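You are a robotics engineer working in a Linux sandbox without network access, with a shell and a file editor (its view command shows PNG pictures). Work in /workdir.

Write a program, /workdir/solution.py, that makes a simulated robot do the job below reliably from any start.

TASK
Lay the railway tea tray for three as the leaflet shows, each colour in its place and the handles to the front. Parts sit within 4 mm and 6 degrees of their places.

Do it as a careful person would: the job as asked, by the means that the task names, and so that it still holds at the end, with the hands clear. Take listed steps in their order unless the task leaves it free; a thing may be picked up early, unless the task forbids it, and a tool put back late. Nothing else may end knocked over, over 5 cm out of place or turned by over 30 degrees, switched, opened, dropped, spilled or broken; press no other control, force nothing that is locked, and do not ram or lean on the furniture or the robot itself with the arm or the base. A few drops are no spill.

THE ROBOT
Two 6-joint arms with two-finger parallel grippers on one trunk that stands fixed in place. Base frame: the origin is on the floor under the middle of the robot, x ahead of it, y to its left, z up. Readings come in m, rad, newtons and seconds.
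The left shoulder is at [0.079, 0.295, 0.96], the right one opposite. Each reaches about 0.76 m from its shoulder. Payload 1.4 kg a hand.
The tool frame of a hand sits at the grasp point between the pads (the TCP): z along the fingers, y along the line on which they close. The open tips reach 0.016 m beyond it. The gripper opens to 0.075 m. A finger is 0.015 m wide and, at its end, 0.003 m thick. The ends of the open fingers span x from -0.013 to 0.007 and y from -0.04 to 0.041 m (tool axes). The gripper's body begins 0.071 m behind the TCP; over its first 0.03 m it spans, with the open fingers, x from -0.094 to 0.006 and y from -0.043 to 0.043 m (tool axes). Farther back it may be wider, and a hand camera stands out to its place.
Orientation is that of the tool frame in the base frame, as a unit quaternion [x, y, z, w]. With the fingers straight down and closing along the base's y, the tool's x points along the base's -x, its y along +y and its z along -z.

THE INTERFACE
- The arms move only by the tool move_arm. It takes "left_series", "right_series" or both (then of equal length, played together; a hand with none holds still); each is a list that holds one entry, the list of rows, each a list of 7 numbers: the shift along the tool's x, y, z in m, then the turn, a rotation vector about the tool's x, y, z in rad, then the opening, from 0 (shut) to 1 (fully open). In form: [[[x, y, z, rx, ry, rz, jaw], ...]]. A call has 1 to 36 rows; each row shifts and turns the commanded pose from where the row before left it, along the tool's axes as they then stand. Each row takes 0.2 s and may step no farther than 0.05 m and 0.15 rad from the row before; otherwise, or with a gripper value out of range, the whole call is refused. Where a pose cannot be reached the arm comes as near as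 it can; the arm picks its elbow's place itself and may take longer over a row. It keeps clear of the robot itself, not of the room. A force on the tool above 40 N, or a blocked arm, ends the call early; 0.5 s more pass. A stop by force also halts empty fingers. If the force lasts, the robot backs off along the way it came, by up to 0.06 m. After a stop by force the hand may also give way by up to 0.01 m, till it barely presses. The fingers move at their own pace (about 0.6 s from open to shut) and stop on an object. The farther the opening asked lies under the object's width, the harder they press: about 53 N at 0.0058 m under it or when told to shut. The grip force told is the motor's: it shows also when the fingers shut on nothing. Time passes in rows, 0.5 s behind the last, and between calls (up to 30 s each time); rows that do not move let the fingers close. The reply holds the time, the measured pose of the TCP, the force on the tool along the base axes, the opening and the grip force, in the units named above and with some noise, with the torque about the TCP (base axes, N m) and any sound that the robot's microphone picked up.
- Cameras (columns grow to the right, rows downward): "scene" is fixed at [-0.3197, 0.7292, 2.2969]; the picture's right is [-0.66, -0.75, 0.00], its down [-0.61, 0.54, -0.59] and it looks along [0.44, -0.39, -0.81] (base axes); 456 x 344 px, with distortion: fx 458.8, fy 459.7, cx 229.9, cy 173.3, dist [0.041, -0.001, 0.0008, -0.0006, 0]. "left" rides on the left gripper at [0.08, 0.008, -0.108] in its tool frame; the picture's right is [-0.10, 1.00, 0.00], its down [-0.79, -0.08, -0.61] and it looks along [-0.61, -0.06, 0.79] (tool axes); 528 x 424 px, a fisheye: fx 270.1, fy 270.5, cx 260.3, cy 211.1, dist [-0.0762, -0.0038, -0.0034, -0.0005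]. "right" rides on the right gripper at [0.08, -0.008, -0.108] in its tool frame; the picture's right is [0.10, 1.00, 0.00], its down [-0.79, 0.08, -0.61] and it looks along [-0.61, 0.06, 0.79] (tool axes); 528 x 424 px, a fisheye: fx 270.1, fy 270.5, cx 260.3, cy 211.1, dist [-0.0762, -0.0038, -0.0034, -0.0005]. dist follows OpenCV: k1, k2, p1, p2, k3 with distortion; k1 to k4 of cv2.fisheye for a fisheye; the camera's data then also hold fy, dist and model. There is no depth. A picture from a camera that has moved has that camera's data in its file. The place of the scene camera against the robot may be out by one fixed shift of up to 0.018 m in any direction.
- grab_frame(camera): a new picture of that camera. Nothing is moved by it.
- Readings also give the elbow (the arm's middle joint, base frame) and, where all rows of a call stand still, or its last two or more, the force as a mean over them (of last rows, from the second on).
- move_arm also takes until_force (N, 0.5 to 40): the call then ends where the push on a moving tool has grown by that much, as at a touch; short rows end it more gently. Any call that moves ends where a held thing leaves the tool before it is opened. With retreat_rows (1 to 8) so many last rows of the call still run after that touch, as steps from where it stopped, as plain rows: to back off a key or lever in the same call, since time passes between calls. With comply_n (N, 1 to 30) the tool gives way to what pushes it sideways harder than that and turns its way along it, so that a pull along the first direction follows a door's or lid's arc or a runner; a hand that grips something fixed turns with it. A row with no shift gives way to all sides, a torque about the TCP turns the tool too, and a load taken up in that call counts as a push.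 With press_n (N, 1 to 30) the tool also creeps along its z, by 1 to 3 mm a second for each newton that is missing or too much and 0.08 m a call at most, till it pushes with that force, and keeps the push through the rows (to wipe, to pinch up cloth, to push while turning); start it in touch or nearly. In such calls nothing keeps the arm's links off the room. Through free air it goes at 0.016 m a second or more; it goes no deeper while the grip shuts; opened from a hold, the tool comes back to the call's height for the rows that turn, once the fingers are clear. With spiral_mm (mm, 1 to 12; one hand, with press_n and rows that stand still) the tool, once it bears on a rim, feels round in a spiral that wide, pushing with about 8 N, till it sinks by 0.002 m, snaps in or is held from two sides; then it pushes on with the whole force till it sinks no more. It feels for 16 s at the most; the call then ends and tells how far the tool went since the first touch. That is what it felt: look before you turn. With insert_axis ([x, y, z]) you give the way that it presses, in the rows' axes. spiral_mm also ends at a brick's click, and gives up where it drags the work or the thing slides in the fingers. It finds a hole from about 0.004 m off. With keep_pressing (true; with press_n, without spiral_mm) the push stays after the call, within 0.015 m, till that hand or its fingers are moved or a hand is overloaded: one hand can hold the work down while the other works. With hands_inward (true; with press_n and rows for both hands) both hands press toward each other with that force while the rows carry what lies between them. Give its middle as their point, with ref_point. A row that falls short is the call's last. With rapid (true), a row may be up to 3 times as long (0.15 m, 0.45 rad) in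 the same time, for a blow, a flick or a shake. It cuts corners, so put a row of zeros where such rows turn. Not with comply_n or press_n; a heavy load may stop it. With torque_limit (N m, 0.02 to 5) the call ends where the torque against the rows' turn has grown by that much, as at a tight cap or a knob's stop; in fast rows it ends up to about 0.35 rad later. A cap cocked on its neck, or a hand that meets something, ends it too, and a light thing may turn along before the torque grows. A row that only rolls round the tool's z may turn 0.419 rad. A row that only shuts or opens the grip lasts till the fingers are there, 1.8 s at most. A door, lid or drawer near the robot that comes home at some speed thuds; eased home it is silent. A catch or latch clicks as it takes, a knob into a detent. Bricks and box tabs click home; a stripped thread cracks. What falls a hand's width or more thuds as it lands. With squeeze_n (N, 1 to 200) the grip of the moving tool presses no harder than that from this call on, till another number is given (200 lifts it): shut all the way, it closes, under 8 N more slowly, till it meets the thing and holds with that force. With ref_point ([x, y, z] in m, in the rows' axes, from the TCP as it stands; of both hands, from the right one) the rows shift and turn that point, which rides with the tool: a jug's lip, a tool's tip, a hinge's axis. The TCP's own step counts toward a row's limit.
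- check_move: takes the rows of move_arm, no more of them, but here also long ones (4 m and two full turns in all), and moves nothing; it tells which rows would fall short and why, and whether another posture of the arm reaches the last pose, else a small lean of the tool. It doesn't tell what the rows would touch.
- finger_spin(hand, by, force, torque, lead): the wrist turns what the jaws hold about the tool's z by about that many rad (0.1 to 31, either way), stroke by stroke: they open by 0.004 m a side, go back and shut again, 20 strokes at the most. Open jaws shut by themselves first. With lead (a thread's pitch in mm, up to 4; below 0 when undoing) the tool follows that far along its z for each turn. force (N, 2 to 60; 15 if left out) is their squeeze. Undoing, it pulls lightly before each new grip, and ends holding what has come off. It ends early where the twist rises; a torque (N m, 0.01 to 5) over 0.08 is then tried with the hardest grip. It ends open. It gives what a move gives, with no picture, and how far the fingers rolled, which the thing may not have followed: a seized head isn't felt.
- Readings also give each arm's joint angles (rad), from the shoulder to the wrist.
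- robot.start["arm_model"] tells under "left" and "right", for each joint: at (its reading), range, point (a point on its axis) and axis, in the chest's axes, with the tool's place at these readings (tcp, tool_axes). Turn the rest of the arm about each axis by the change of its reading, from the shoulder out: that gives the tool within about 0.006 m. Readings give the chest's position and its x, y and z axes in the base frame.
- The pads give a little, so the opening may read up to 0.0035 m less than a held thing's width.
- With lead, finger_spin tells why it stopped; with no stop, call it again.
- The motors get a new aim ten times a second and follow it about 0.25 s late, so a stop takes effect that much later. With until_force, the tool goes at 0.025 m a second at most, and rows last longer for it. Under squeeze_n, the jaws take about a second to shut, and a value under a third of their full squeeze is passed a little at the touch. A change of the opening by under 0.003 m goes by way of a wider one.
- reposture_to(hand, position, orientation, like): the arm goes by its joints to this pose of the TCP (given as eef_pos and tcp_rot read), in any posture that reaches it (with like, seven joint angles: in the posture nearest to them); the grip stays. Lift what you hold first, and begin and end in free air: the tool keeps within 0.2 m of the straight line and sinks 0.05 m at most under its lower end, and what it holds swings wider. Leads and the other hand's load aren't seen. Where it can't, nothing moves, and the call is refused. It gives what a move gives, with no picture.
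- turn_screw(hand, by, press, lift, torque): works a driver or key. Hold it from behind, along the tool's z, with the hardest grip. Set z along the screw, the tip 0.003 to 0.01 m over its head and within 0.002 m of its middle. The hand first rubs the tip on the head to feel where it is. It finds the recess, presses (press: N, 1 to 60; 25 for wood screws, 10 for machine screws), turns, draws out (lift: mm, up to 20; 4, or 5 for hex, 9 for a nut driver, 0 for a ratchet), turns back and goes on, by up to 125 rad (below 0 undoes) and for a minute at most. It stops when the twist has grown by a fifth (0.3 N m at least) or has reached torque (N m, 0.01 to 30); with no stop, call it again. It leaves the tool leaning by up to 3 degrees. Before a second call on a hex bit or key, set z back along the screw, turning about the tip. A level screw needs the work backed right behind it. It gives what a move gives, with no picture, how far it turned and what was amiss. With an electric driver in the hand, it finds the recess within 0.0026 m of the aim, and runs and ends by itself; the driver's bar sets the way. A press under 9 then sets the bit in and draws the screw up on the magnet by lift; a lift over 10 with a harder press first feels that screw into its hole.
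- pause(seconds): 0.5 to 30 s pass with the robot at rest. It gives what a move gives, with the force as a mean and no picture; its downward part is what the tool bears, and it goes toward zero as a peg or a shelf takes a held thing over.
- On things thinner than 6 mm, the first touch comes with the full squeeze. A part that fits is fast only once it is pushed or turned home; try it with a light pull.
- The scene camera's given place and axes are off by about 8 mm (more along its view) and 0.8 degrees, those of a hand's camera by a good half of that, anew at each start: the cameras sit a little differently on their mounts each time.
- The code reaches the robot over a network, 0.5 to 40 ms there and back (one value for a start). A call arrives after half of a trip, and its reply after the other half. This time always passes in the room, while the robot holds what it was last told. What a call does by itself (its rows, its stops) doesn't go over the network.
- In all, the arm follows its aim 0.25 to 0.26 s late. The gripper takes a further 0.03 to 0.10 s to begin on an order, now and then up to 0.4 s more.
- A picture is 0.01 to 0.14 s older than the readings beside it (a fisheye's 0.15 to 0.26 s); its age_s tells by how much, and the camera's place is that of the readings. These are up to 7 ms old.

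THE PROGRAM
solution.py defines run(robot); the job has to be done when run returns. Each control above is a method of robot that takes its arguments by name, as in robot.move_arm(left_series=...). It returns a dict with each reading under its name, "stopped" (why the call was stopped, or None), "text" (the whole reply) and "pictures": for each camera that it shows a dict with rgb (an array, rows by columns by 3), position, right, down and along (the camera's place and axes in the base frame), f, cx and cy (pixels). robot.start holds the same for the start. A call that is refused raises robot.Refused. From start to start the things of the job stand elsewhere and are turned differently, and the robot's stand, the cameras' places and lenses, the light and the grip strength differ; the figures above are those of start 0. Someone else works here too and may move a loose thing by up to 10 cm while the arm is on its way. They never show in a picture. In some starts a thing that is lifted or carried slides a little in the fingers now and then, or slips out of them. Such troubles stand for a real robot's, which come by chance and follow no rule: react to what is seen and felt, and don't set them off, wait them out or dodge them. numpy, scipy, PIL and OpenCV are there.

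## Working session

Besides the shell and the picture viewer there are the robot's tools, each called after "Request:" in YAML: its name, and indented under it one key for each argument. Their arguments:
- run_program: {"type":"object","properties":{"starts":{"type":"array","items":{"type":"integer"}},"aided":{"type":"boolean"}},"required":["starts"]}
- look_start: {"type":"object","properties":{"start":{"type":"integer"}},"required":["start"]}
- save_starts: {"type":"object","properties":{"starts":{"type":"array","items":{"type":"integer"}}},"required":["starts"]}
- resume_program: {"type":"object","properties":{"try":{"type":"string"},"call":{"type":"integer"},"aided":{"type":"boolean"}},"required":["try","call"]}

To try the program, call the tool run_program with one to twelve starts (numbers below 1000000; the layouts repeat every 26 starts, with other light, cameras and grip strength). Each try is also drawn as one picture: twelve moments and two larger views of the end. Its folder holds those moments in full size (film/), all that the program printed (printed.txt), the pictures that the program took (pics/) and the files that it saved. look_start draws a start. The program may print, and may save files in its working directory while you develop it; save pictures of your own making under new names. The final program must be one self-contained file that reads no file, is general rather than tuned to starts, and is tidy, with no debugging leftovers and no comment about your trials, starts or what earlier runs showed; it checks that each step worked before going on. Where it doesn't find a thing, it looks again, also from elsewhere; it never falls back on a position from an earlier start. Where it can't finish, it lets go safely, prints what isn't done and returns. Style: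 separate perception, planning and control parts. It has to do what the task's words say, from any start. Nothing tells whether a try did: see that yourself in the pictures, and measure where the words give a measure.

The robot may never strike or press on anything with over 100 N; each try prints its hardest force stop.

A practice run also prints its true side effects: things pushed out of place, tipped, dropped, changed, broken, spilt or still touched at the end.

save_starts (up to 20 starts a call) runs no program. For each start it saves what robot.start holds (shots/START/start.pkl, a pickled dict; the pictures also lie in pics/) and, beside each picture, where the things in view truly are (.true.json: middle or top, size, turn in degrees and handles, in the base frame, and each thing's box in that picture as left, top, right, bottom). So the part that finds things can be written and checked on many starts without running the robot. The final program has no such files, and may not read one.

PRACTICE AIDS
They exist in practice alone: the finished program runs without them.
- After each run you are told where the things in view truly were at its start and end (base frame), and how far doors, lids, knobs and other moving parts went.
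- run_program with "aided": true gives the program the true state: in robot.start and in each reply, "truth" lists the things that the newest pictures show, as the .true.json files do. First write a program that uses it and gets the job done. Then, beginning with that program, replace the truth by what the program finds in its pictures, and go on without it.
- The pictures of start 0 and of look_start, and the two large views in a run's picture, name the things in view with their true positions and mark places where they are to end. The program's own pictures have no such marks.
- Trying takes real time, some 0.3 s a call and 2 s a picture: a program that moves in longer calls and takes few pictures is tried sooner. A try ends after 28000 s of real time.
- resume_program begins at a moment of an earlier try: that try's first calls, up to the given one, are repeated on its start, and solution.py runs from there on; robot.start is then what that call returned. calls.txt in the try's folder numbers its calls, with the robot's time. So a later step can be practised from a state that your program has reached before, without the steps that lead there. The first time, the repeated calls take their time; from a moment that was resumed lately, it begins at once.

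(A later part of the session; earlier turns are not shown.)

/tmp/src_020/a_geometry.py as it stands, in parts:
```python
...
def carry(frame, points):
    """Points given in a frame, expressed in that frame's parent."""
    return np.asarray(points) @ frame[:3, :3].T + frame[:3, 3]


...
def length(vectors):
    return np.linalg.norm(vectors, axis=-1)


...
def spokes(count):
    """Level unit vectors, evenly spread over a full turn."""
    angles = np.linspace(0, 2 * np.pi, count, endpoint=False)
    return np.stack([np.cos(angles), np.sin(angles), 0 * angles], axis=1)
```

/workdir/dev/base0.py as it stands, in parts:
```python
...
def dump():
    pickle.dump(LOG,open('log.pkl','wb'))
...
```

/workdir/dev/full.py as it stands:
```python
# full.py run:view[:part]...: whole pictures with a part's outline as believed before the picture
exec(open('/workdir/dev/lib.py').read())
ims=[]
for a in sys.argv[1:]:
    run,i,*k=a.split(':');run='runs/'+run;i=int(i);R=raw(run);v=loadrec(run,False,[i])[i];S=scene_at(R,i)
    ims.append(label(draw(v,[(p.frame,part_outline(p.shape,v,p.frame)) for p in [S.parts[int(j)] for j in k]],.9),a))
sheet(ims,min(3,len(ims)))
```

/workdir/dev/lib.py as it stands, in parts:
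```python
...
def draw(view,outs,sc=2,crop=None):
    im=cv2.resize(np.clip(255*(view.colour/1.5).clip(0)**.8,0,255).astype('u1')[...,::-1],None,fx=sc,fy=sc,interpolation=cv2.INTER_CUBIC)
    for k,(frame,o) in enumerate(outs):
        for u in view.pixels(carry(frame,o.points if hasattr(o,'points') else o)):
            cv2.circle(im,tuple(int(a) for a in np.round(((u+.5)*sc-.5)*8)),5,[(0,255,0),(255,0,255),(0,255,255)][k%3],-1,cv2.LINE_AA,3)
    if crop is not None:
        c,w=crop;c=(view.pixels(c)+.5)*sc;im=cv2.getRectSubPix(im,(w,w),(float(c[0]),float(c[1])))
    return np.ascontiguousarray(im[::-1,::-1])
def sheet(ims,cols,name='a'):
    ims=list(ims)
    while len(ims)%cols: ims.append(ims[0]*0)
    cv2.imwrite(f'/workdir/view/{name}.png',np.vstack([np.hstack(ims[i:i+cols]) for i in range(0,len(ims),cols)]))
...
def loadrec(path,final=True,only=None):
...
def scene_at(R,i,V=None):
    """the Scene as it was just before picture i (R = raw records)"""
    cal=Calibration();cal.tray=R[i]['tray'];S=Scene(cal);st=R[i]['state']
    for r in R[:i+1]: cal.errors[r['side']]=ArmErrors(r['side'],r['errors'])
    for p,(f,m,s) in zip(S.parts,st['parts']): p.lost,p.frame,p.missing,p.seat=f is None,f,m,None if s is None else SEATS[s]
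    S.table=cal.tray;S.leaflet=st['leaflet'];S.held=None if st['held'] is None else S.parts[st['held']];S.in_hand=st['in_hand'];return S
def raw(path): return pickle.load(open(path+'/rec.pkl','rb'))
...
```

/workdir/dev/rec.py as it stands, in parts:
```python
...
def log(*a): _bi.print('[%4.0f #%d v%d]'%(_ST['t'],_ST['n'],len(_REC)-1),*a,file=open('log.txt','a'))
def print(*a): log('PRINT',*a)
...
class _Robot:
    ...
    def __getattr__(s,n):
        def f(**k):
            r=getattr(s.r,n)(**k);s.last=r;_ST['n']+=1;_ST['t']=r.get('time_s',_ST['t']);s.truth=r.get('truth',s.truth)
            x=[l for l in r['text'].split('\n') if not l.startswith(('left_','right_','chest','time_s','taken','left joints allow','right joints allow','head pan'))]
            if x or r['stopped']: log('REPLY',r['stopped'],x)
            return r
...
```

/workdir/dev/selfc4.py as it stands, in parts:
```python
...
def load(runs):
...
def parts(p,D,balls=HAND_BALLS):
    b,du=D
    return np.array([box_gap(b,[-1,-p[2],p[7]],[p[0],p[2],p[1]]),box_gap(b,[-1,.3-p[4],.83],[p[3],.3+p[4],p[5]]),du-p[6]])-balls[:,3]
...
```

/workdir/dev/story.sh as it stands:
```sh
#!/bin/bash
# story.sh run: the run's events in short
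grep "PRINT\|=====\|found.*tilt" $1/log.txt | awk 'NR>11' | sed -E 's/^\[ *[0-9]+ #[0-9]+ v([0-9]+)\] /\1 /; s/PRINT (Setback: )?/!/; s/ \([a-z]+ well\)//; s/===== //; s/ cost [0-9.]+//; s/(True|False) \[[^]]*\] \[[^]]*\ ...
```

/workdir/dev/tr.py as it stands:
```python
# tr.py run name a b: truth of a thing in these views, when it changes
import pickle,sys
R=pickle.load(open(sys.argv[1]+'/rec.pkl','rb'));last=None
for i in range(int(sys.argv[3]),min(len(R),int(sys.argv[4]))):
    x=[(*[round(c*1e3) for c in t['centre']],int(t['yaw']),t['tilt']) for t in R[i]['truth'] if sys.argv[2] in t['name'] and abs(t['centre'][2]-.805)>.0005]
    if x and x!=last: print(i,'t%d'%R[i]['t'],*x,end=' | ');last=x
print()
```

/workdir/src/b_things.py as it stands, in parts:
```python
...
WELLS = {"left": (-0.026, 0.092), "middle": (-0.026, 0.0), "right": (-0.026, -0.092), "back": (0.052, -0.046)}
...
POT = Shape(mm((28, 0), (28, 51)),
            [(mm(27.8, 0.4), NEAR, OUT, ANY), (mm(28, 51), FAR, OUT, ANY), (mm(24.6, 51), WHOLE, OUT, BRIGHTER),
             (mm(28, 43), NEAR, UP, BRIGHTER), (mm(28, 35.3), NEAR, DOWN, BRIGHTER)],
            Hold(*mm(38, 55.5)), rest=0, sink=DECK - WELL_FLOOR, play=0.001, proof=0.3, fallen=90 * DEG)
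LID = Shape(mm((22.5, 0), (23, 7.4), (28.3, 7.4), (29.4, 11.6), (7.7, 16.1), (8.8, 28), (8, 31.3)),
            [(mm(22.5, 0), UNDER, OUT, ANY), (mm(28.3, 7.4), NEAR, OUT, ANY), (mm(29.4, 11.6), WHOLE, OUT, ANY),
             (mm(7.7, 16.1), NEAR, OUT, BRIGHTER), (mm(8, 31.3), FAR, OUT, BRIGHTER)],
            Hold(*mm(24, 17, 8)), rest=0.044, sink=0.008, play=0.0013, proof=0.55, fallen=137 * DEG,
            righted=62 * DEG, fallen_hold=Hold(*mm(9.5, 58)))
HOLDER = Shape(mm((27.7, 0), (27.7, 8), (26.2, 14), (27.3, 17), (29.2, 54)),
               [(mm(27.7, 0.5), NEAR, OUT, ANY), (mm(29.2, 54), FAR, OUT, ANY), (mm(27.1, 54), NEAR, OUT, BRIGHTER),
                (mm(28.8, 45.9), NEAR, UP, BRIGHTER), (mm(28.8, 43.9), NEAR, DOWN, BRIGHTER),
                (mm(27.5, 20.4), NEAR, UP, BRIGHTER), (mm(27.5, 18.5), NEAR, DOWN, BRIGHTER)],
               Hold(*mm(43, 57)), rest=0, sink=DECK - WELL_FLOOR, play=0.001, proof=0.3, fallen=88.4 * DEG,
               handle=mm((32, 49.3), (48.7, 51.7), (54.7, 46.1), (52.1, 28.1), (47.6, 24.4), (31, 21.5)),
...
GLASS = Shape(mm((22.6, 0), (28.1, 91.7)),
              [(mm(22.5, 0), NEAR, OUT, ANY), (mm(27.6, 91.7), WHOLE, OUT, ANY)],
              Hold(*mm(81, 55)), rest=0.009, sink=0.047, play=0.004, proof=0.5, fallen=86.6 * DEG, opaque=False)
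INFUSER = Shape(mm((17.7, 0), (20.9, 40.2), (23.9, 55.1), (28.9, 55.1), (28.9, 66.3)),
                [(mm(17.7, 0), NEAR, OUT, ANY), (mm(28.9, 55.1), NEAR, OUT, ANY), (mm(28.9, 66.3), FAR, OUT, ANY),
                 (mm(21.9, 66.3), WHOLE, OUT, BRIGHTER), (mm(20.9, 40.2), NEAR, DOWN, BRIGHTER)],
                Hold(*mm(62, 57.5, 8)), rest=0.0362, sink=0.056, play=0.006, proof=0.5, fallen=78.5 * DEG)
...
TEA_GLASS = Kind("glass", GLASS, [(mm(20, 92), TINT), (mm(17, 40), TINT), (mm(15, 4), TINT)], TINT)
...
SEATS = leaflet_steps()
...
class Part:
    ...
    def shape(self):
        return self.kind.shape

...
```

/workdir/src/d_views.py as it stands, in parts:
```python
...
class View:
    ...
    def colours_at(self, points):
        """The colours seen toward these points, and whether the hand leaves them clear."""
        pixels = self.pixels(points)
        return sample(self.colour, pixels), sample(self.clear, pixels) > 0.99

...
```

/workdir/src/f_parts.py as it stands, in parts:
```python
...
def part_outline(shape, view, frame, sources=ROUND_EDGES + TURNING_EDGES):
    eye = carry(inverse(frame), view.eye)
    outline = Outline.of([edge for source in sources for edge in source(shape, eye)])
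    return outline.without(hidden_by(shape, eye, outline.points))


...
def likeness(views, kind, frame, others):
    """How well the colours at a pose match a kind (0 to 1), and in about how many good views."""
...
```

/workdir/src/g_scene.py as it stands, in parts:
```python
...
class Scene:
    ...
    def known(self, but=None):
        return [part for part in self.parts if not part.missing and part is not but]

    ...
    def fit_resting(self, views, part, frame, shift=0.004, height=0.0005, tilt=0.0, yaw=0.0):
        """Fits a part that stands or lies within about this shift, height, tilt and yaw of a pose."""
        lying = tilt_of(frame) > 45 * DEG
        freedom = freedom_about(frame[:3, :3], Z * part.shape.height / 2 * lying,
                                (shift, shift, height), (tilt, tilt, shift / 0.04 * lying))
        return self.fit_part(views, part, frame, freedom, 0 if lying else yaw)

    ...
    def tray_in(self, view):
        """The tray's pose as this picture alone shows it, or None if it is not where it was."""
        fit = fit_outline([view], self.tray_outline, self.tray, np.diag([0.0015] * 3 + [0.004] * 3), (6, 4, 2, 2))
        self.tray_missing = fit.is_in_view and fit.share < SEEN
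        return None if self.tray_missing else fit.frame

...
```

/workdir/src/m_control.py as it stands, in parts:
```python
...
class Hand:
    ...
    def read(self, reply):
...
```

Request:
run_program:
  starts: [19,20,21,22,23,24,25,0]
  aided: true

```text
start 19: the program ran to its end; ended at 787 s after 570 calls; force stops 0; side effects: none; picture: runs/024_start19/film.png
truly, at the start (base frame, m): silver glass holder middle [0.365, -0.338, 0.768], turned 2.0 degrees; tea glass middle [0.587, 0.165, 0.786], turned -84.0 degrees; green tea infuser middle [0.721, 0.205, 0.773], turned -164.0 degrees; brass glass holder middle [0.563, 0.333, 0.768], turned -158.0 degrees; tea glass middle [0.447, 0.236, 0.786], turned -68.0 degrees; black tea infuser middle [0.462, -0.62, 0.773], turned -141.0 degrees; copper glass holder middle [0.414, -0.471, 0.768], turned -84.0 degrees; tea glass middle [0.56, -0.361, 0.786], turned 76.0 degrees; red tea infuser middle [0.363, 0.063, 0.773], turned -118.0 degrees; sugar pot middle [0.566, -0.474, 0.766], turned 131.0 degrees; sugar pot lid middle [0.394, 0.357, 0.756], turned 129.0 degrees; well tray middle [0.52, -0.1, 0.753], turned -90.0 degrees
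truly, at the end (base frame, m): silver glass holder middle [0.48, -0.008, 0.778], turned -91.0 degrees; tea glass middle [0.496, -0.191, 0.805], turned -117.0 degrees; green tea infuser middle [0.492, -0.008, 0.828], turned 155.0 degrees; brass glass holder middle [0.479, -0.099, 0.778], turned -90.0 degrees; tea glass middle [0.493, -0.008, 0.805], turned -97.0 degrees; black tea infuser middle [0.494, -0.098, 0.828], turned -62.0 degrees; copper glass holder middle [0.48, -0.191, 0.778], turned -90.0 degrees; tea glass middle [0.495, -0.099, 0.805], turned 117.0 degrees; red tea infuser middle [0.495, -0.191, 0.828], turned -127.0 degrees; sugar pot middle [0.572, -0.145, 0.776], turned 151.0 degrees; sugar pot lid middle [0.572, -0.144, 0.81], turned 40.0 degrees

start 20: the program ran to its end; ended at 1488 s after 1017 calls; force stops 0; side effects: none; picture: runs/024_start20/film.png
truly, at the start (base frame, m): silver glass holder middle [0.529, -0.348, 0.768], turned 87.0 degrees; tea glass middle [0.397, -0.056, 0.786], turned -128.0 degrees; green tea infuser middle [0.485, 0.453, 0.773], turned -37.0 degrees; brass glass holder middle [0.423, 0.177, 0.768], turned -160.0 degrees; tea glass middle [0.745, 0.305, 0.786], turned -43.0 degrees; black tea infuser middle [0.688, -0.459, 0.773], turned 149.0 degrees; copper glass holder middle [0.488, -0.478, 0.768], turned -112.0 degrees; tea glass middle [0.792, -0.287, 0.786], turned -46.0 degrees; red tea infuser middle [0.522, 0.151, 0.773], turned -161.0 degrees; sugar pot middle [0.51, -0.575, 0.766], turned 171.0 degrees; sugar pot lid middle [0.483, 0.318, 0.756], turned 84.0 degrees; well tray middle [0.57, -0.05, 0.753], turned -90.0 degrees
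truly, at the end (base frame, m): silver glass holder middle [0.53, 0.042, 0.778], turned -90.0 degrees; tea glass middle [0.543, 0.042, 0.805], turned -108.0 degrees; green tea infuser middle [0.544, 0.041, 0.828], turned -97.0 degrees; brass glass holder middle [0.528, -0.05, 0.778], turned -93.0 degrees; tea glass middle [0.543, -0.05, 0.805], turned -93.0 degrees; black tea infuser middle [0.543, -0.05, 0.828], turned -152.0 degrees; copper glass holder middle [0.53, -0.142, 0.778], turned -90.0 degrees; tea glass middle [0.544, -0.142, 0.805], turned 94.0 degrees; red tea infuser middle [0.543, -0.142, 0.828], turned -145.0 degrees; sugar pot middle [0.623, -0.095, 0.776], turned -129.0 degrees; sugar pot lid middle [0.623, -0.096, 0.81], turned 13.0 degrees

start 21: the program ran to its end; ended at 882 s after 613 calls; force stops 0; side effects: none; picture: runs/024_start21/film.png
truly, at the start (base frame, m): silver glass holder middle [0.546, -0.417, 0.768], turned 11.0 degrees; tea glass middle [0.531, 0.254, 0.786], turned -72.0 degrees; green tea infuser middle [0.362, 0.109, 0.773], turned 150.0 degrees; brass glass holder middle [0.401, 0.271, 0.768], turned -165.0 degrees; tea glass middle [0.504, 0.344, 0.786], turned -114.0 degrees; black tea infuser middle [0.71, -0.327, 0.773], turned 106.0 degrees; copper glass holder middle [0.573, -0.276, 0.768], turned 11.0 degrees; tea glass middle [0.355, -0.087, 0.786], turned -158.0 degrees; red tea infuser middle [0.575, 0.172, 0.773], turned -94.0 degrees; sugar pot middle [0.426, -0.425, 0.766], turned -137.0 degrees; sugar pot lid middle [0.396, 0.423, 0.756], turned -49.0 degrees; well tray middle [0.52, -0.05, 0.753], turned -90.0 degrees
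truly, at the end (base frame, m): silver glass holder middle [0.48, 0.043, 0.778], turned -90.0 degrees; tea glass middle [0.495, -0.142, 0.805], turned -92.0 degrees; green tea infuser middle [0.494, 0.042, 0.828], turned 130.0 degrees; brass glass holder middle [0.48, -0.051, 0.778], turned -90.0 degrees; tea glass middle [0.494, -0.05, 0.805], turned -144.0 degrees; black tea infuser middle [0.494, -0.05, 0.828], turned 156.0 degrees; copper glass holder middle [0.48, -0.142, 0.778], turned -90.0 degrees; tea glass middle [0.495, 0.042, 0.805], turned -144.0 degrees; red tea infuser middle [0.495, -0.141, 0.828], turned -144.0 degrees; sugar pot middle [0.573, -0.097, 0.776], turned -101.0 degrees; sugar pot lid middle [0.572, -0.096, 0.81], turned -145.0 degrees

start 22: the program ran to its end; ended at 805 s after 595 calls; force stops 0; side effects: none; picture: runs/024_start22/film.png
truly, at the start (base frame, m): silver glass holder middle [0.51, -0.542, 0.768], turned -157.0 degrees; tea glass middle [0.444, 0.158, 0.786], turned -2.0 degrees; green tea infuser middle [0.464, 0.081, 0.773], turned -93.0 degrees; brass glass holder middle [0.331, 0.132, 0.768], turned -34.0 degrees; tea glass middle [0.369, 0.294, 0.786], turned -120.0 degrees; black tea infuser middle [0.623, -0.394, 0.773], turned -97.0 degrees; copper glass holder middle [0.419, -0.688, 0.768], turned -4.0 degrees; tea glass middle [0.642, -0.519, 0.786], turned 78.0 degrees; red tea infuser middle [0.618, 0.257, 0.773], turned -90.0 degrees; sugar pot middle [0.49, -0.357, 0.766], turned 89.0 degrees; sugar pot lid middle [0.356, -0.071, 0.756], turned 111.0 degrees
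truly, at the end (base frame, m): silver glass holder middle [0.48, -0.058, 0.778], turned -90.0 degrees; tea glass middle [0.495, -0.149, 0.805], turned -32.0 degrees; green tea infuser middle [0.493, -0.057, 0.828], turned -83.0 degrees; brass glass holder middle [0.48, -0.149, 0.778], turned -90.0 degrees; tea glass middle [0.494, -0.058, 0.805], turned -120.0 degrees; black tea infuser middle [0.494, -0.15, 0.828], turned -47.0 degrees; copper glass holder middle [0.479, -0.242, 0.778], turned -90.0 degrees; tea glass middle [0.493, -0.242, 0.805], turned 148.0 degrees; red tea infuser middle [0.494, -0.241, 0.828], turned -150.0 degrees; sugar pot middle [0.573, -0.196, 0.776], turned 137.0 degrees; sugar pot lid middle [0.574, -0.196, 0.81], turned 81.0 degrees

start 23: the program ran to its end; ended at 756 s after 539 calls; force stops 0; side effects: none; picture: runs/024_start23/film.png
truly, at the start (base frame, m): silver glass holder middle [0.414, -0.249, 0.768], turned 104.0 degrees; tea glass middle [0.301, 0.038, 0.786], turned -22.0 degrees; green tea infuser middle [0.594, 0.22, 0.773], turned 14.0 degrees; brass glass holder middle [0.489, 0.231, 0.768], turned -88.0 degrees; tea glass middle [0.374, 0.292, 0.786], turned -82.0 degrees; black tea infuser middle [0.664, -0.46, 0.773], turned 161.0 degrees; copper glass holder middle [0.301, -0.256, 0.768], turned 87.0 degrees; tea glass middle [0.523, -0.305, 0.786], turned 139.0 degrees; red tea infuser middle [0.624, 0.318, 0.773], turned -123.0 degrees; sugar pot middle [0.551, -0.211, 0.766], turned 95.0 degrees; sugar pot lid middle [0.35, 0.394, 0.756], turned 176.0 degrees; well tray middle [0.47, 0.0, 0.753], turned -90.0 degrees
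truly, at the end (base frame, m): silver glass holder middle [0.43, 0.092, 0.778], turned -90.0 degrees; tea glass middle [0.443, 0.0, 0.805], turned -32.0 degrees; green tea infuser middle [0.443, 0.091, 0.828], turned -36.0 degrees; brass glass holder middle [0.429, 0.001, 0.778], turned -91.0 degrees; tea glass middle [0.444, 0.092, 0.805], turned -122.0 degrees; black tea infuser middle [0.443, 0.001, 0.828], turned -139.0 degrees; copper glass holder middle [0.428, -0.092, 0.778], turned -90.0 degrees; tea glass middle [0.442, -0.092, 0.805], turned -162.0 degrees; red tea infuser middle [0.443, -0.092, 0.828], turned 177.0 degrees; sugar pot middle [0.522, -0.046, 0.776], turned 86.0 degrees; sugar pot lid middle [0.521, -0.045, 0.81], turned 156.0 degrees

start 24: the program ran to its end; ended at 790 s after 563 calls; force stops 0; side effects: none; picture: runs/024_start24/film.png
truly, at the start (base frame, m): silver glass holder middle [0.353, -0.154, 0.768], turned 70.0 degrees; tea glass middle [0.413, 0.501, 0.786], turned 23.0 degrees; green tea infuser middle [0.58, 0.261, 0.773], turned -73.0 degrees; brass glass holder middle [0.485, 0.212, 0.768], turned -164.0 degrees; tea glass middle [0.474, 0.322, 0.786], turned -58.0 degrees; black tea infuser middle [0.528, -0.521, 0.773], turned 180.0 degrees; copper glass holder middle [0.412, -0.455, 0.768], turned -85.0 degrees; tea glass middle [0.653, -0.196, 0.786], turned -104.0 degrees; red tea infuser middle [0.369, 0.301, 0.773], turned 100.0 degrees; sugar pot middle [0.418, -0.251, 0.766], turned -155.0 degrees; sugar pot lid middle [0.583, 0.387, 0.756], turned -161.0 degrees
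truly, at the end (base frame, m): silver glass holder middle [0.48, 0.092, 0.778], turned -90.0 degrees; tea glass middle [0.494, 0.093, 0.805], turned -36.0 degrees; green tea infuser middle [0.493, 0.093, 0.828], turned -113.0 degrees; brass glass holder middle [0.48, 0.001, 0.778], turned -90.0 degrees; tea glass middle [0.495, 0.001, 0.805], turned -108.0 degrees; black tea infuser middle [0.494, 0.002, 0.828], turned -109.0 degrees; copper glass holder middle [0.48, -0.091, 0.778], turned -90.0 degrees; tea glass middle [0.493, -0.091, 0.805], turned -64.0 degrees; red tea infuser middle [0.494, -0.092, 0.828], turned 70.0 degrees; sugar pot middle [0.572, -0.045, 0.776], turned -135.0 degrees; sugar pot lid middle [0.572, -0.045, 0.81], turned 170.0 degrees

start 25: the program ran to its end; ended at 745 s after 553 calls; force stops 0; side effects: none; picture: runs/024_start25/film.png
truly, at the start (base frame, m): silver glass holder middle [0.307, -0.33, 0.768], turned -174.0 degrees; tea glass middle [0.315, -0.062, 0.786], turned 5.0 degrees; green tea infuser middle [0.579, 0.079, 0.773], turned -89.0 degrees; brass glass holder middle [0.311, -0.161, 0.768], turned 164.0 degrees; tea glass middle [0.414, 0.211, 0.786], turned -120.0 degrees; black tea infuser middle [0.529, -0.386, 0.773], turned 118.0 degrees; copper glass holder middle [0.338, -0.49, 0.768], turned -108.0 degrees; tea glass middle [0.366, -0.634, 0.786], turned -5.0 degrees; red tea infuser middle [0.412, 0.099, 0.773], turned 141.0 degrees; sugar pot middle [0.649, -0.588, 0.766], turned -168.0 degrees; sugar pot lid middle [0.577, 0.228, 0.756], turned -69.0 degrees
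truly, at the end (base frame, m): silver glass holder middle [0.43, -0.059, 0.778], turned -90.0 degrees; tea glass middle [0.444, -0.058, 0.805], turned 6.0 degrees; green tea infuser middle [0.444, -0.059, 0.828], turned -104.0 degrees; brass glass holder middle [0.429, -0.149, 0.778], turned -90.0 degrees; tea glass middle [0.445, -0.242, 0.805], turned -120.0 degrees; black tea infuser middle [0.444, -0.149, 0.828], turned 170.0 degrees; copper glass holder middle [0.43, -0.243, 0.778], turned -89.0 degrees; tea glass middle [0.444, -0.15, 0.805], turned 73.0 degrees; red tea infuser middle [0.444, -0.242, 0.828], turned 134.0 degrees; sugar pot middle [0.522, -0.195, 0.776], turned -128.0 degrees; sugar pot lid middle [0.522, -0.194, 0.81], turned -162.0 degrees

start 0: the program ran to its end; ended at 969 s after 691 calls; force stops 0; side effects: none; picture: runs/024_start0/film.png
truly, at the start (base frame, m): silver glass holder middle [0.466, -0.374, 0.768], turned 10.0 degrees; tea glass middle [0.489, 0.31, 0.786], turned 151.0 degrees; green tea infuser middle [0.374, 0.444, 0.773], turned 43.0 degrees; brass glass holder middle [0.557, 0.201, 0.768], turned 105.0 degrees; tea glass middle [0.737, 0.329, 0.786], turned -122.0 degrees; black tea infuser middle [0.767, -0.377, 0.773], turned 122.0 degrees; copper glass holder middle [0.488, -0.551, 0.768], turned -34.0 degrees; tea glass middle [0.563, -0.276, 0.786], turned -136.0 degrees; red tea infuser middle [0.381, 0.286, 0.773], turned 5.0 degrees; sugar pot middle [0.371, -0.449, 0.766], turned -17.0 degrees; sugar pot lid middle [0.447, 0.184, 0.756], turned 64.0 degrees; well tray middle [0.52, -0.05, 0.753], turned -90.0 degrees
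truly, at the end (base frame, m): silver glass holder middle [0.48, 0.041, 0.778], turned -90.0 degrees; tea glass middle [0.495, 0.04, 0.805], turned 112.0 degrees; green tea infuser middle [0.494, 0.041, 0.828], turned -37.0 degrees; brass glass holder middle [0.48, -0.05, 0.778], turned -90.0 degrees; tea glass middle [0.494, -0.142, 0.805], turned -147.0 degrees; black tea infuser middle [0.494, -0.05, 0.828], turned 162.0 degrees; copper glass holder middle [0.48, -0.143, 0.778], turned -90.0 degrees; tea glass middle [0.495, -0.049, 0.805], turned -106.0 degrees; red tea infuser middle [0.495, -0.142, 0.828], turned -35.0 degrees; sugar pot middle [0.573, -0.096, 0.776], turned 31.0 degrees; sugar pot lid middle [0.574, -0.096, 0.81], turned 34.0 degrees
```

```bash
cd /workdir; cat > dev/ev.sh <<'EOF'
#!/bin/bash
for d in /workdir/runs/$1_*; do echo "== ${d##*/}"; grep -E "PRINT|LYING" $d/log.txt | grep -v "is laid" | sed 's/PRINT Setback: //' | cut -c1-110 | head -${2:-12}; done
EOF
bash dev/ev.sh 024
```

```text
== 024_start0
[ 129 #84 v25] the sugar pot is no longer where it was.
[ 436 #302 v74] stopped in row 9 (right hand): the held thing left the tool.
== 024_start19
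== 024_start20
[ 450 #307 v75] the copper holder is no longer where it was.
[ 463 #317 v78] the copper holder is turned otherwise than expected.
[ 878 #603 v150] a pose is out of the right arm's reach.
[1052 #707 v177] stopped in row 2 (right hand): the arm was blocked.
[1117 #744 v187] ===== glass (right well) right lean -30 cost 7.8 False [ 836.6 -291.2] [ 400.9 -258.3]  LYING
[1388 #933 v232] stopped in row 8 (right hand): the held thing left the tool.
[1418 #959 v238] stopped in row 8 (right hand): the held thing left the tool.
== 024_start21
[ 200 #135 v36] stopped in row 8 (left hand): the held thing left the tool.
[ 451 #301 v74] the copper holder is no longer where it was.
== 024_start22
[ 430 #309 v81] stopped in row 9 (left hand): the held thing left the tool.
== 024_start23
== 024_start24
== 024_start25
[ 183 #123 v34] the lid is no longer where it was.
```

```bash
cd /workdir && bash dev/story.sh runs/024_start20; grep -E " v(17[3-9]|18[0-7])\]" runs/024_start20/log.txt | cut -c1-330 | grep -v "lying?"; grep -E " v(14[6-9]|150)\]" runs/024_start20/log.txt | cut -c1-130;  python dev/full.py 024_start20:175 024_start20:176 024_start20:177
```

```text
23 sugar pot r 38|32 lid l 20 relay|39 lid r 38|48 silver r 20 relay|55 silver r 38|64 brass l 38|73 copper r 30|75 !copper gone|77 found copper 0 0.84|77 copper r 20|78 !copper is turned otherwise than expected.|78 copper r 30|87 glass l 30|98 glass l 54 relay|105 glass r 30|138 glass r 69|150 !a pose is out of right arm's reach.|170 glass r 75|177 !arm was blocked.|186 found glass 87 0.84|187 glass r -30 relay  LYING|194 glass r 30|203 green l 30|212 black r 46|221 red l 20 relay|228 red r 30|232 !SLIP|234 found red 0 0.88|234 red r 30|238 !SLIP|240 found red 0 0.91|240 red r 30|253 !The tray is laid.|
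[1029 #689 v173] aim [ 6.4 -0.7  9.3] share 0.65 turn -0.0
[1034 #692 v173] opening 55.0 [ 0.6 -0.1 -0.7] [ 0.7 -0.6 -0.6]
[1034 #694 v174] held [76.   0.1 25.2] change [-2.4  0.1 -0.1] axis [-4.5  0.1] share 0.56
[1038 #697 v175] held [78.5  1.8 21.4] change [-4.4  1.6 -1.1] axis [ 4.4 -1. ] share 0.62
[1044 #701 v176] held [76.2  0.6 25.3] change [4.4 1.2 1. ] axis [-0.6  0.2] share 0.81
[1048 #704 v177] held [76.3  0.4 25.4] change [ 0.2 -0.2 -0.1] axis [-3.7 -1.8] share 0.74
[1052 #707 v177] REPLY stopped in row 2 (right hand): the arm was blocked; the commanded pose is now the measured one ['stops so far: 1', 'stopped in row 2 (right hand): the arm was blocked; the commanded pose is now the measured one']
[1052 #707 v177] PRINT Setback: stopped in row 2 (right hand): the arm was blocked.
[1054 #708 v177] REPLY None ['stops so far: 1']
[1055 #709 v177] REPLY None ['stops so far: 1']
[1059 #710 v177] REPLY None ['stops so far: 1']
[1060 #711 v177] REPLY None ['stops so far: 1']
[1060 #712 v178] held [82.   1.2 20.9] change [-6.1  0.8 -3.8] axis [ 6.5 -0.5] share 0.29
[1062 #713 v178] REPLY None ['stops so far: 1']
[1063 #714 v178] REPLY None ['stops so far: 1']
[1064 #715 v178] REPLY None ['stops so far: 1']
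[1064 #716 v179] held [53.2  3.1 81.9] change [61.1  2.2  2.8] axis [-25.4  -1.4] share 0.26
[1066 #717 v179] REPLY None ['stops so far: 1']
[1072 #718 v179] REPLY None ['stops so far: 1']
[1073 #719 v179] REPLY None ['stops so far: 1']
[1078 #720 v179] REPLY None ['stops so far: 1']
[1079 #721 v179] REPLY None ['stops so far: 1']
[1079 #722 v180] review glass (middle well) [-0.8 -1.3] z -0.0 [-0.4 -0.9 -0. ] share 0.57/92 True
[1081 #723 v180] REPLY None ['stops so far: 1']
[1082 #724 v180] REPLY None ['stops so far: 1']
[1085 #726 v181] REPLY None ['stops so far: 1']
[1086 #727 v181] REPLY None ['stops so far: 1']
[1089 #729 v182] REPLY None ['stops so far: 1']
[1090 #730 v182] REPLY None ['stops so far: 1']
[1095 #732 v183] REPLY None ['stops so far: 1']
[1096 #733 v183] REPLY None ['stops so far: 1']
[1099 #735 v184] REPLY None ['stops so far: 1']
[1100 #736 v184] REPLY None ['stops so far: 1']
[1105 #738 v185] REPLY None ['stops so far: 1']
[1111 #739 v185] REPLY None ['stops so far: 1']
[1112 #740 v185] REPLY None ['stops so far: 1']
[1112 #741 v186] found glass [ 790.8 -290.4  764.7] tilt 87 share 0.84
[1116 #742 v186] REPLY None ['stops so far: 1']
[1117 #743 v186] REPLY None ['stops so far: 1']
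[1117 #744 v187] review glass (middle well) [-1.7 -0.2] z 0.9 [0.6 1.  0. ] share 0.87/92 True
[1117 #744 v187] ===== glass (right well) right lean -30 cost 7.8 False [ 836.6 -291.2] [ 400.9 -258.3]  LYING
[1126 #745 v187] REPLY None ['stops so far: 1']
[1131 #746 v187] REPLY None ['stops so far: 1']
[1132 #747 v187] REPLY None ['stops so far: 1']
[ 854 #585 v146] held [84.8  0.4  2.5] change [-22.8 -12.3  -2.5] axis [6.6 3.9] share 0.64
[ 854 #585 v146] mid [22.  11.9 36.5] down [29.  15.9 45.2] [-1.6 -1.3  5.4] seen [ 6.1  3.8 47.7] high 49.7
[ 858 #588 v147] held [84.7  1.1  0. ] change [-2.5 -0.6  0.5] axis [3.3 1.3] share 0.62
[ 861 #591 v147] tray [-0.5  0.1 -0.2] hover [-0.5 -0.1 -2.2] settled [-0.3 -0.6 -1.9]
[ 868 #595 v148] held [ 85.    1.5 -19.9] change [-17.3  -9.5  -2. ] axis [3.8 2.3] share 0.77
[ 868 #595 v148] mid [17.   8.1 33.4] down [23.2 11.3 43.4] [-2.2 -0.9  3.5] seen [ 5.8  1.9 45.2] high 45.9
[ 871 #598 v149] held [ 90.2   1.4 -14.6] change [ 5.1  2.7 -4.7] axis [1.  0.6] share 0.76
[ 874 #600 v149] tray [0. 0. 0.] hover [-0.5 -0.9 -1.6] settled [-0.5 -0.9 -1.6]
[ 878 #603 v150] held [ 93.9   2.1 -25.4] change [-9.1 -4.5 -5.3] axis [4.9 2.1] share 0.67
[ 878 #603 v150] mid [13.2  7.1 25.4] down [13.3  7.2 25.1] [-1.  -0.6  7. ] seen [ 3.6  3.5 34.1] high 35.2
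[ 878 #603 v150] PRINT Setback: a pose is out of the right arm's reach.
```

View /workdir/view/a.png

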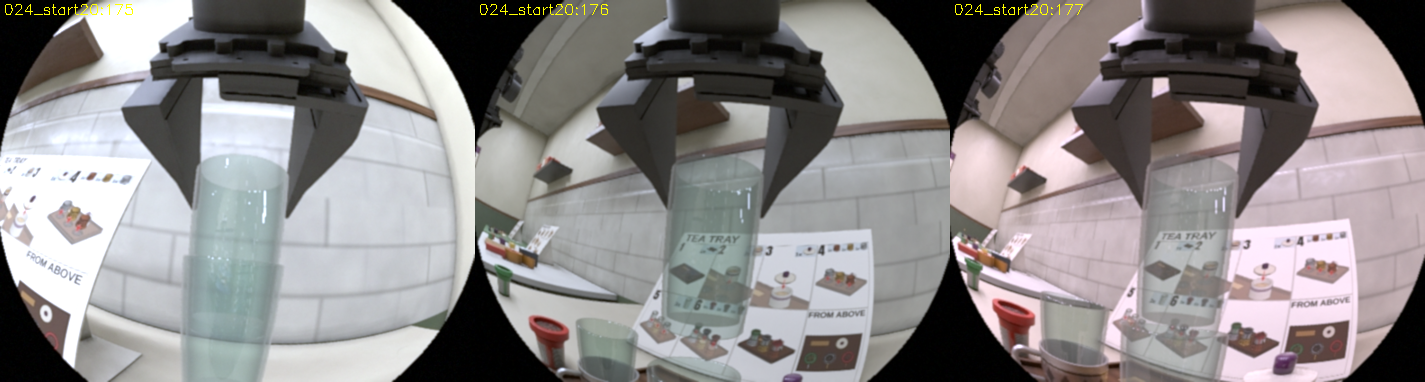

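```bash
cd /workdir && sed -i "s/'head pan'))\]/'head pan','stops so far'))]/" dev/rec.py; grep -E " v(10[5-9]|11[0-9]|12[0-9]|13[0-9]|14[0-5])\]" runs/024_start20/log.txt | cut -c1-135 | grep -v "lying?\|aim"; grep -E " v(15[1-9]|16[0-9]|170)\]" runs/024_start20/log.txt | cut -c1-135 | grep -v "aim"; python dev/tr.py runs/024_start20 "brass" 60 250
```

```text
[ 613 #427 v105] held [60.3  0.1 46.1] change [ 0.2 -0.2  0. ] axis [ 0.7 -0.5] share 0.93
[ 621 #432 v105] ===== glass (middle well) right lean 30 cost 1.5 True [ 401.1 -108.1] [545.2 -48.5]  
[ 647 #446 v108] opening 53.8 [0.4 0.2 0.9] [-0.2 -0.2 -1.2]
[ 648 #448 v109] held [37.8 -0.2 70.5] change [1.5 0.6 1.9] axis [-1.2 -0.8] share 0.79
[ 652 #451 v110] held [34.7 -0.1 66.8] change [0.8 0.6 4.8] axis [-1.2 -0.7] share 0.74
[ 655 #454 v111] held [33.9 -0.  67.2] change [0.7 0.5 0. ] axis [ 0.2 -0.2] share 0.85
[ 658 #457 v112] held [33.7  0.  67.2] change [0.1 0.1 0.1] axis [-0.  -0.1] share 0.92
[ 662 #460 v112] tray [-0.6  0.4  0.1] hover [-0.5 -1.9 -2.9] settled [1.  0.  0.8]
[ 670 #465 v113] held [35.  -0.2 66.3] change [-1.3 -1.   0.2] axis [0.3 0.5] share 0.80
[ 670 #465 v113] mid [-1.6 -0.1  0.4] down [-0.2 -0.1 -0.2] [-0.7 -0.5  0.4] seen [-1.5 -1.   1. ] high 0.2
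[ 674 #469 v114] review glass (middle well) [-0.2 -0.5] z 1.7 [-0.1  0.  -0. ] share 0.56/94 True
[ 676 #470 v114] missing glass
[ 678 #473 v115] review glass (middle well) [-0.3 -0.3] z 0.5 [-0.1 -1.  -0. ] share 0.56/94 True
[ 700 #492 v121] review glass (middle well) [-0.2 -0.1] z 0.4 [ 0.1 -1.  -0. ] share 0.57/92 True
[ 809 #551 v138] ===== glass (middle well) right lean 69 cost 10.0 True [ 795.6 -286.6] [545.2 -48.5]  
[ 833 #568 v141] opening 54.7 [0.9 0.6 1.7] [1.1 0.8 2.2]
[ 834 #570 v142] held [76.8 -0.4 28. ] change [ 0.7 -0.4  0.9] axis [-0.1  0.3] share 0.71
[ 838 #573 v143] held [76.7 -0.2 28.2] change [ 0.2  0.2 -0. ] axis [2.3 0.3] share 0.75
[ 842 #576 v144] held [76.8 -0.4 28.2] change [ 0.1 -0.2 -0. ] axis [1.1 0.6] share 0.84
[ 846 #579 v145] held [77.2 -0.5 27.3] change [-0.7 -0.6 -0.1] axis [1.2 0.8] share 0.78
[ 848 #581 v145] tray [-0.4  0.2 -0.3] hover [-0.3 -0.1 -0.5] settled [-0.3 -0.1 -0.5]
[ 886 #607 v151] held [ 94.5   2.4 -22.8] change [ 2.7  0.2 -0.1] axis [ 1.8 -0.1] share 0.19
[ 889 #610 v152] held [ 94.2   1.9 -25. ] change [ 0.4 -0.2 -0.2] axis [-2.2  0.1] share 0.24
[ 894 #612 v152] REPLY stopped in row 4 (right hand): the force on the tool changed by as much as was asked; the commanded pose now lie
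[ 904 #619 v153] review glass (middle well) [-2.2 -0.8] z -1.2 [-0.3  0.1 -0. ] share 0.24/92 True
[ 959 #650 v162] lying? glass [ 950.8 -345.2  740. ] share 0.32 colour 0.04 0.2
[ 988 #662 v165] lying? glass [792.2 587.1 740. ] share 0.36 colour 0.02 0.5
[1013 #678 v170] lying? glass [595.2 -48.6 757. ] share 0.72 colour 0.50 0.0
[1013 #678 v170] ===== glass (middle well) right lean 75 cost 11.1 True [ 803.2 -288.8] [545.2 -48.5]  
60 t343 (423, 177, 768, -160, 0) | 69 t408 (424, 180, 915, -160, 1) | 70 t413 (528, -50, 914, -91, 1) | 71 t417 (528, -51, 798, -90, 5) | 72 t427 (529, -51, 778, -90, 0) | 113 t669 (529, -50, 778, -91, 0) | 146 t854 (532, -48, 782, -91, 7) | 147 t857 (529, -50, 778, -92, 0) | 148 t867 (532, -48, 781, -92, 4) | 149 t870 (530, -49, 778, -92, 0) | 150 t877 (531, -48, 780, -92, 3) | 151 t885 (530, -49, 778, -93, 0) | 176 t1044 (529, -50, 778, -92, 0) | 177 t1047 (531, -49, 780, -92, 3) | 178 t1060 (528, -50, 778, -93, 0) | 
```

```bash
cd /workdir && cat > /tmp/q.py <<'EOF'
exec(open('/workdir/dev/lib.py').read())
run='runs/024_start20';R=raw(run);ids=[114,115,153,187];V=loadrec(run,False,ids);ims=[]
for i in ids:
    S=scene_at(R,i);seat=SEATS[6];p=Part(TEA_GLASS);v=V[i]
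    for q in S.parts:
        if q.kind is TEA_GLASS and not q.seat: q.missing=True
    goal=S.tray_in(v)@seat.frame;fit=S.fit_resting([v],p,goal,.0015,.0015,.02)
    print(fit.share,fit.shown,likeness([v],p.kind,fit.frame,S.known()))
    ims+=[draw(v,[],3,(goal[:3,3]+Z*.06,340)),draw(v,[(fit.frame,part_outline(GLASS,v,fit.frame))],3,(goal[:3,3]+Z*.06,340))]
sheet(ims[::2]+ims[1::2],4)
EOF
python /tmp/q.py
```

```text
0.5631484005041275 94 (np.float64(0.1482968770921614), np.float64(0.5586004690778963))
0.5620149899576761 94 (np.float64(0.116280106198508), np.float64(0.5451727362983322))
0.2394623848638247 92 (np.float64(0.11589545738575906), np.float64(0.5506883151057025))
0.8709298898430052 92 (np.float64(0.3737915403817225), np.float64(0.5433711243961621))
```

View /workdir/view/a.png

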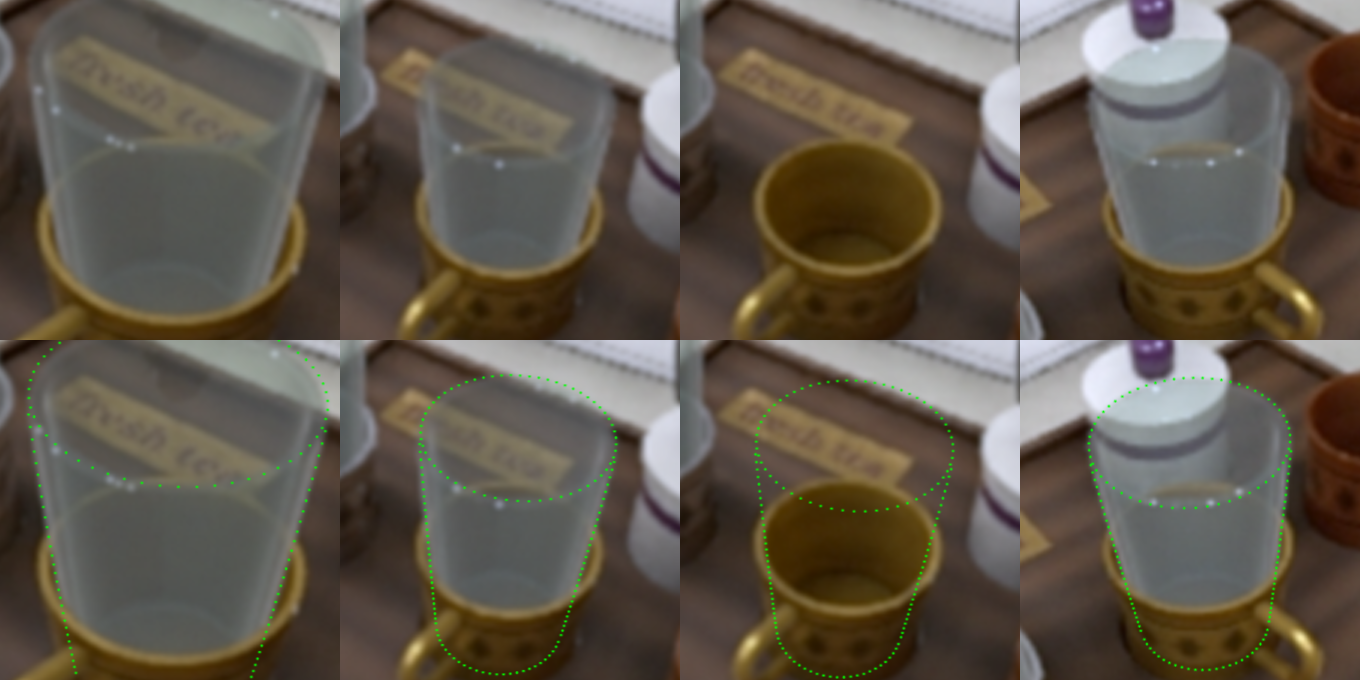

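```bash
cd /workdir && cat > dev/t_rev.py <<'EOF'
exec(open('/workdir/dev/lib.py').read())
import re
out=[]
for run in sys.argv[2:]:
    R=raw(run);ids=sorted({int(m) for m in re.findall(r' v(\d+)\] review',open(run+'/log.txt').read())});V=loadrec(run,False,ids)
    for i in ids:
        S=scene_at(R,i);v=V[i];T=S.tray_in(v)
        if T is None: continue
        tt=next((t for r in R for t in r['truth'] or [] if t['name']=='well tray'));key='middle' if 'middle' in tt else 'centre'
        def there(seat):
            c=np.array(tt[key][:2])+WELLS[seat.well];nm={POT:'sugar pot',LID:'lid',HOLDER:'holder',GLASS:'tea glass',INFUSER:'infuser'}[seat.kind.shape]
            return any(t['name'].endswith(nm) and length(np.array(t[key][:2])-c)<.025 for t in v.truth or [])
        pres=[there(s) for s in SEATS]
        for k,seat in enumerate(SEATS):
            if seat.below and not pres[SEATS.index(seat.below)] or any(s.below is seat and pres[j] for j,s in enumerate(SEATS)): continue
            for j,q in enumerate(S.parts):
                q.missing=not pres[j] or j==k;q.frame=T@SEATS[j].frame
            goal=T@seat.frame;p=S.parts[k]
            if v.colours_at(carry(goal,Z*p.shape.height+spokes(8)*.025))[1].mean()<.8: continue
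            fit=S.fit_resting([v],p,goal,.0015,.0015,.02,.2);c,seen=likeness([v],p.kind,fit.frame,S.known())
            col=np.median(v.colours_at(carry(goal,spokes(24)*.012+Z*.045))[0],axis=0);l=np.log(col+.02)
            out.append((run,i,k,pres[k],fit.share,fit.shown,c,seen,l[0]-l[1],l[2]-l[1],col.mean()))
pickle.dump(out,open(sys.argv[1],'wb'))
EOF
python dev/t_rev.py /tmp/r1.pkl runs/024_* runs/018_start{1,2,3} & python dev/t_rev.py /tmp/r2.pkl runs/023_* runs/018_start{4,5,10}; wait
cat > /tmp/q.py <<'EOF'
import pickle,numpy as np
np.set_printoptions(precision=2,suppress=True,linewidth=200)
O=pickle.load(open('/tmp/r1.pkl','rb'))+pickle.load(open('/tmp/r2.pkl','rb'));D=np.array([o[2:] for o in O],float)
for k in range(11):
  for p in (0,1):
    E=D[(D[:,0]==k)&(D[:,1]==p)]
    if len(E):
        q=lambda x:np.percentile(x,[0,5,50,95,100])
        print(k,p,len(E),'share',q(E[:,2]),'col',q(E[:,4])[::2],*(['rg',q(E[:,6])[::2],'bg',q(E[:,7])[::2],'L',q(E[:,8])[::2]] if 5<=k<=7 else ['score',q(E[:,2]+(E[:,4]-.5)/5)[::2]]))
EOF
python /tmp/q.py
```

```text
0 1 31 share [0.77 0.81 0.86 0.92 0.98] col [0.14 0.43 0.81] score [0.73 0.86 1.01]
1 0 31 share [0.09 0.26 0.35 0.49 0.52] col [0.01 0.06 0.11] score [0.01 0.25 0.44]
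1 1 234 share [0.55 0.67 0.81 0.95 1.  ] col [0.5  0.91 0.97] score [0.64 0.89 1.07]
2 0 25 share [0.09 0.1  0.14 0.18 0.19] col [0.03 0.05 0.13] score [-0.    0.04  0.11]
2 1 55 share [0.59 0.66 0.76 0.86 0.88] col [0.07 0.47 0.9 ] score [0.54 0.78 0.92]
3 0 48 share [0.05 0.06 0.1  0.16 0.17] col [0.01 0.01 0.03] score [-0.05  0.    0.08]
3 1 59 share [0.53 0.62 0.75 0.81 0.84] col [0.87 0.99 0.99] score [0.63 0.84 0.94]
4 0 38 share [0.06 0.08 0.11 0.16 0.25] col [0.01 0.06 0.21] score [-0.03  0.03  0.16]
4 1 64 share [0.45 0.49 0.7  0.79 0.84] col [0.12 0.89 0.99] score [0.5  0.73 0.93]
5 0 46 share [0.05 0.17 0.27 0.36 0.4 ] col [0.05 0.17 0.56] rg [-0.04 -0.01  0.04] bg [-0.01  0.07  0.1 ] L [0.22 0.33 0.56]
5 1 26 share [0.55 0.6  0.81 0.86 0.88] col [0.12 0.4  0.63] rg [-0.11 -0.09 -0.04] bg [-0.    0.03  0.06] L [0.36 0.46 0.54]
6 0 41 share [0.18 0.21 0.31 0.38 0.43] col [0.06 0.13 0.42] rg [0.25 0.4  0.55] bg [-1.98 -1.51 -1.03] L [0.13 0.19 0.28]
6 1 45 share [0.55 0.56 0.79 0.91 0.92] col [0.12 0.43 0.63] rg [-0.15 -0.05  0.08] bg [-0.09 -0.02  0.02] L [0.   0.42 0.55]
7 0 49 share [0.01 0.05 0.25 0.37 0.4 ] col [0.04 0.13 0.44] rg [0.1  1.02 1.46] bg [-1.   -0.83 -0.03] L [0.06 0.11 0.45]
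7 1 41 share [0.56 0.66 0.83 0.9  0.92] col [0.12 0.4  0.63] rg [-0.07 -0.03  0.23] bg [-0.1  -0.01  0.04] L [0.   0.38 0.53]
8 0 29 share [0.12 0.14 0.21 0.28 0.3 ] col [0.04 0.08 0.1 ] score [0.03 0.13 0.21]
8 1 101 share [0.76 0.78 0.85 0.94 0.98] col [0.73 0.99 0.99] score [0.82 0.94 1.08]
9 0 41 share [0.16 0.16 0.21 0.32 0.39] col [0.01 0.37 0.84] score [0.07 0.17 0.46]
9 1 100 share [0.63 0.67 0.79 0.93 0.95] col [0.82 0.99 0.99] score [0.72 0.89 1.05]
10 0 45 share [0.12 0.14 0.24 0.34 0.46] col [0.01 0.08 0.24] score [0.02 0.15 0.38]
10 1 92 share [0.74 0.78 0.86 0.96 1.  ] col [0.82 0.99 0.99] score [0.84 0.96 1.09]
```

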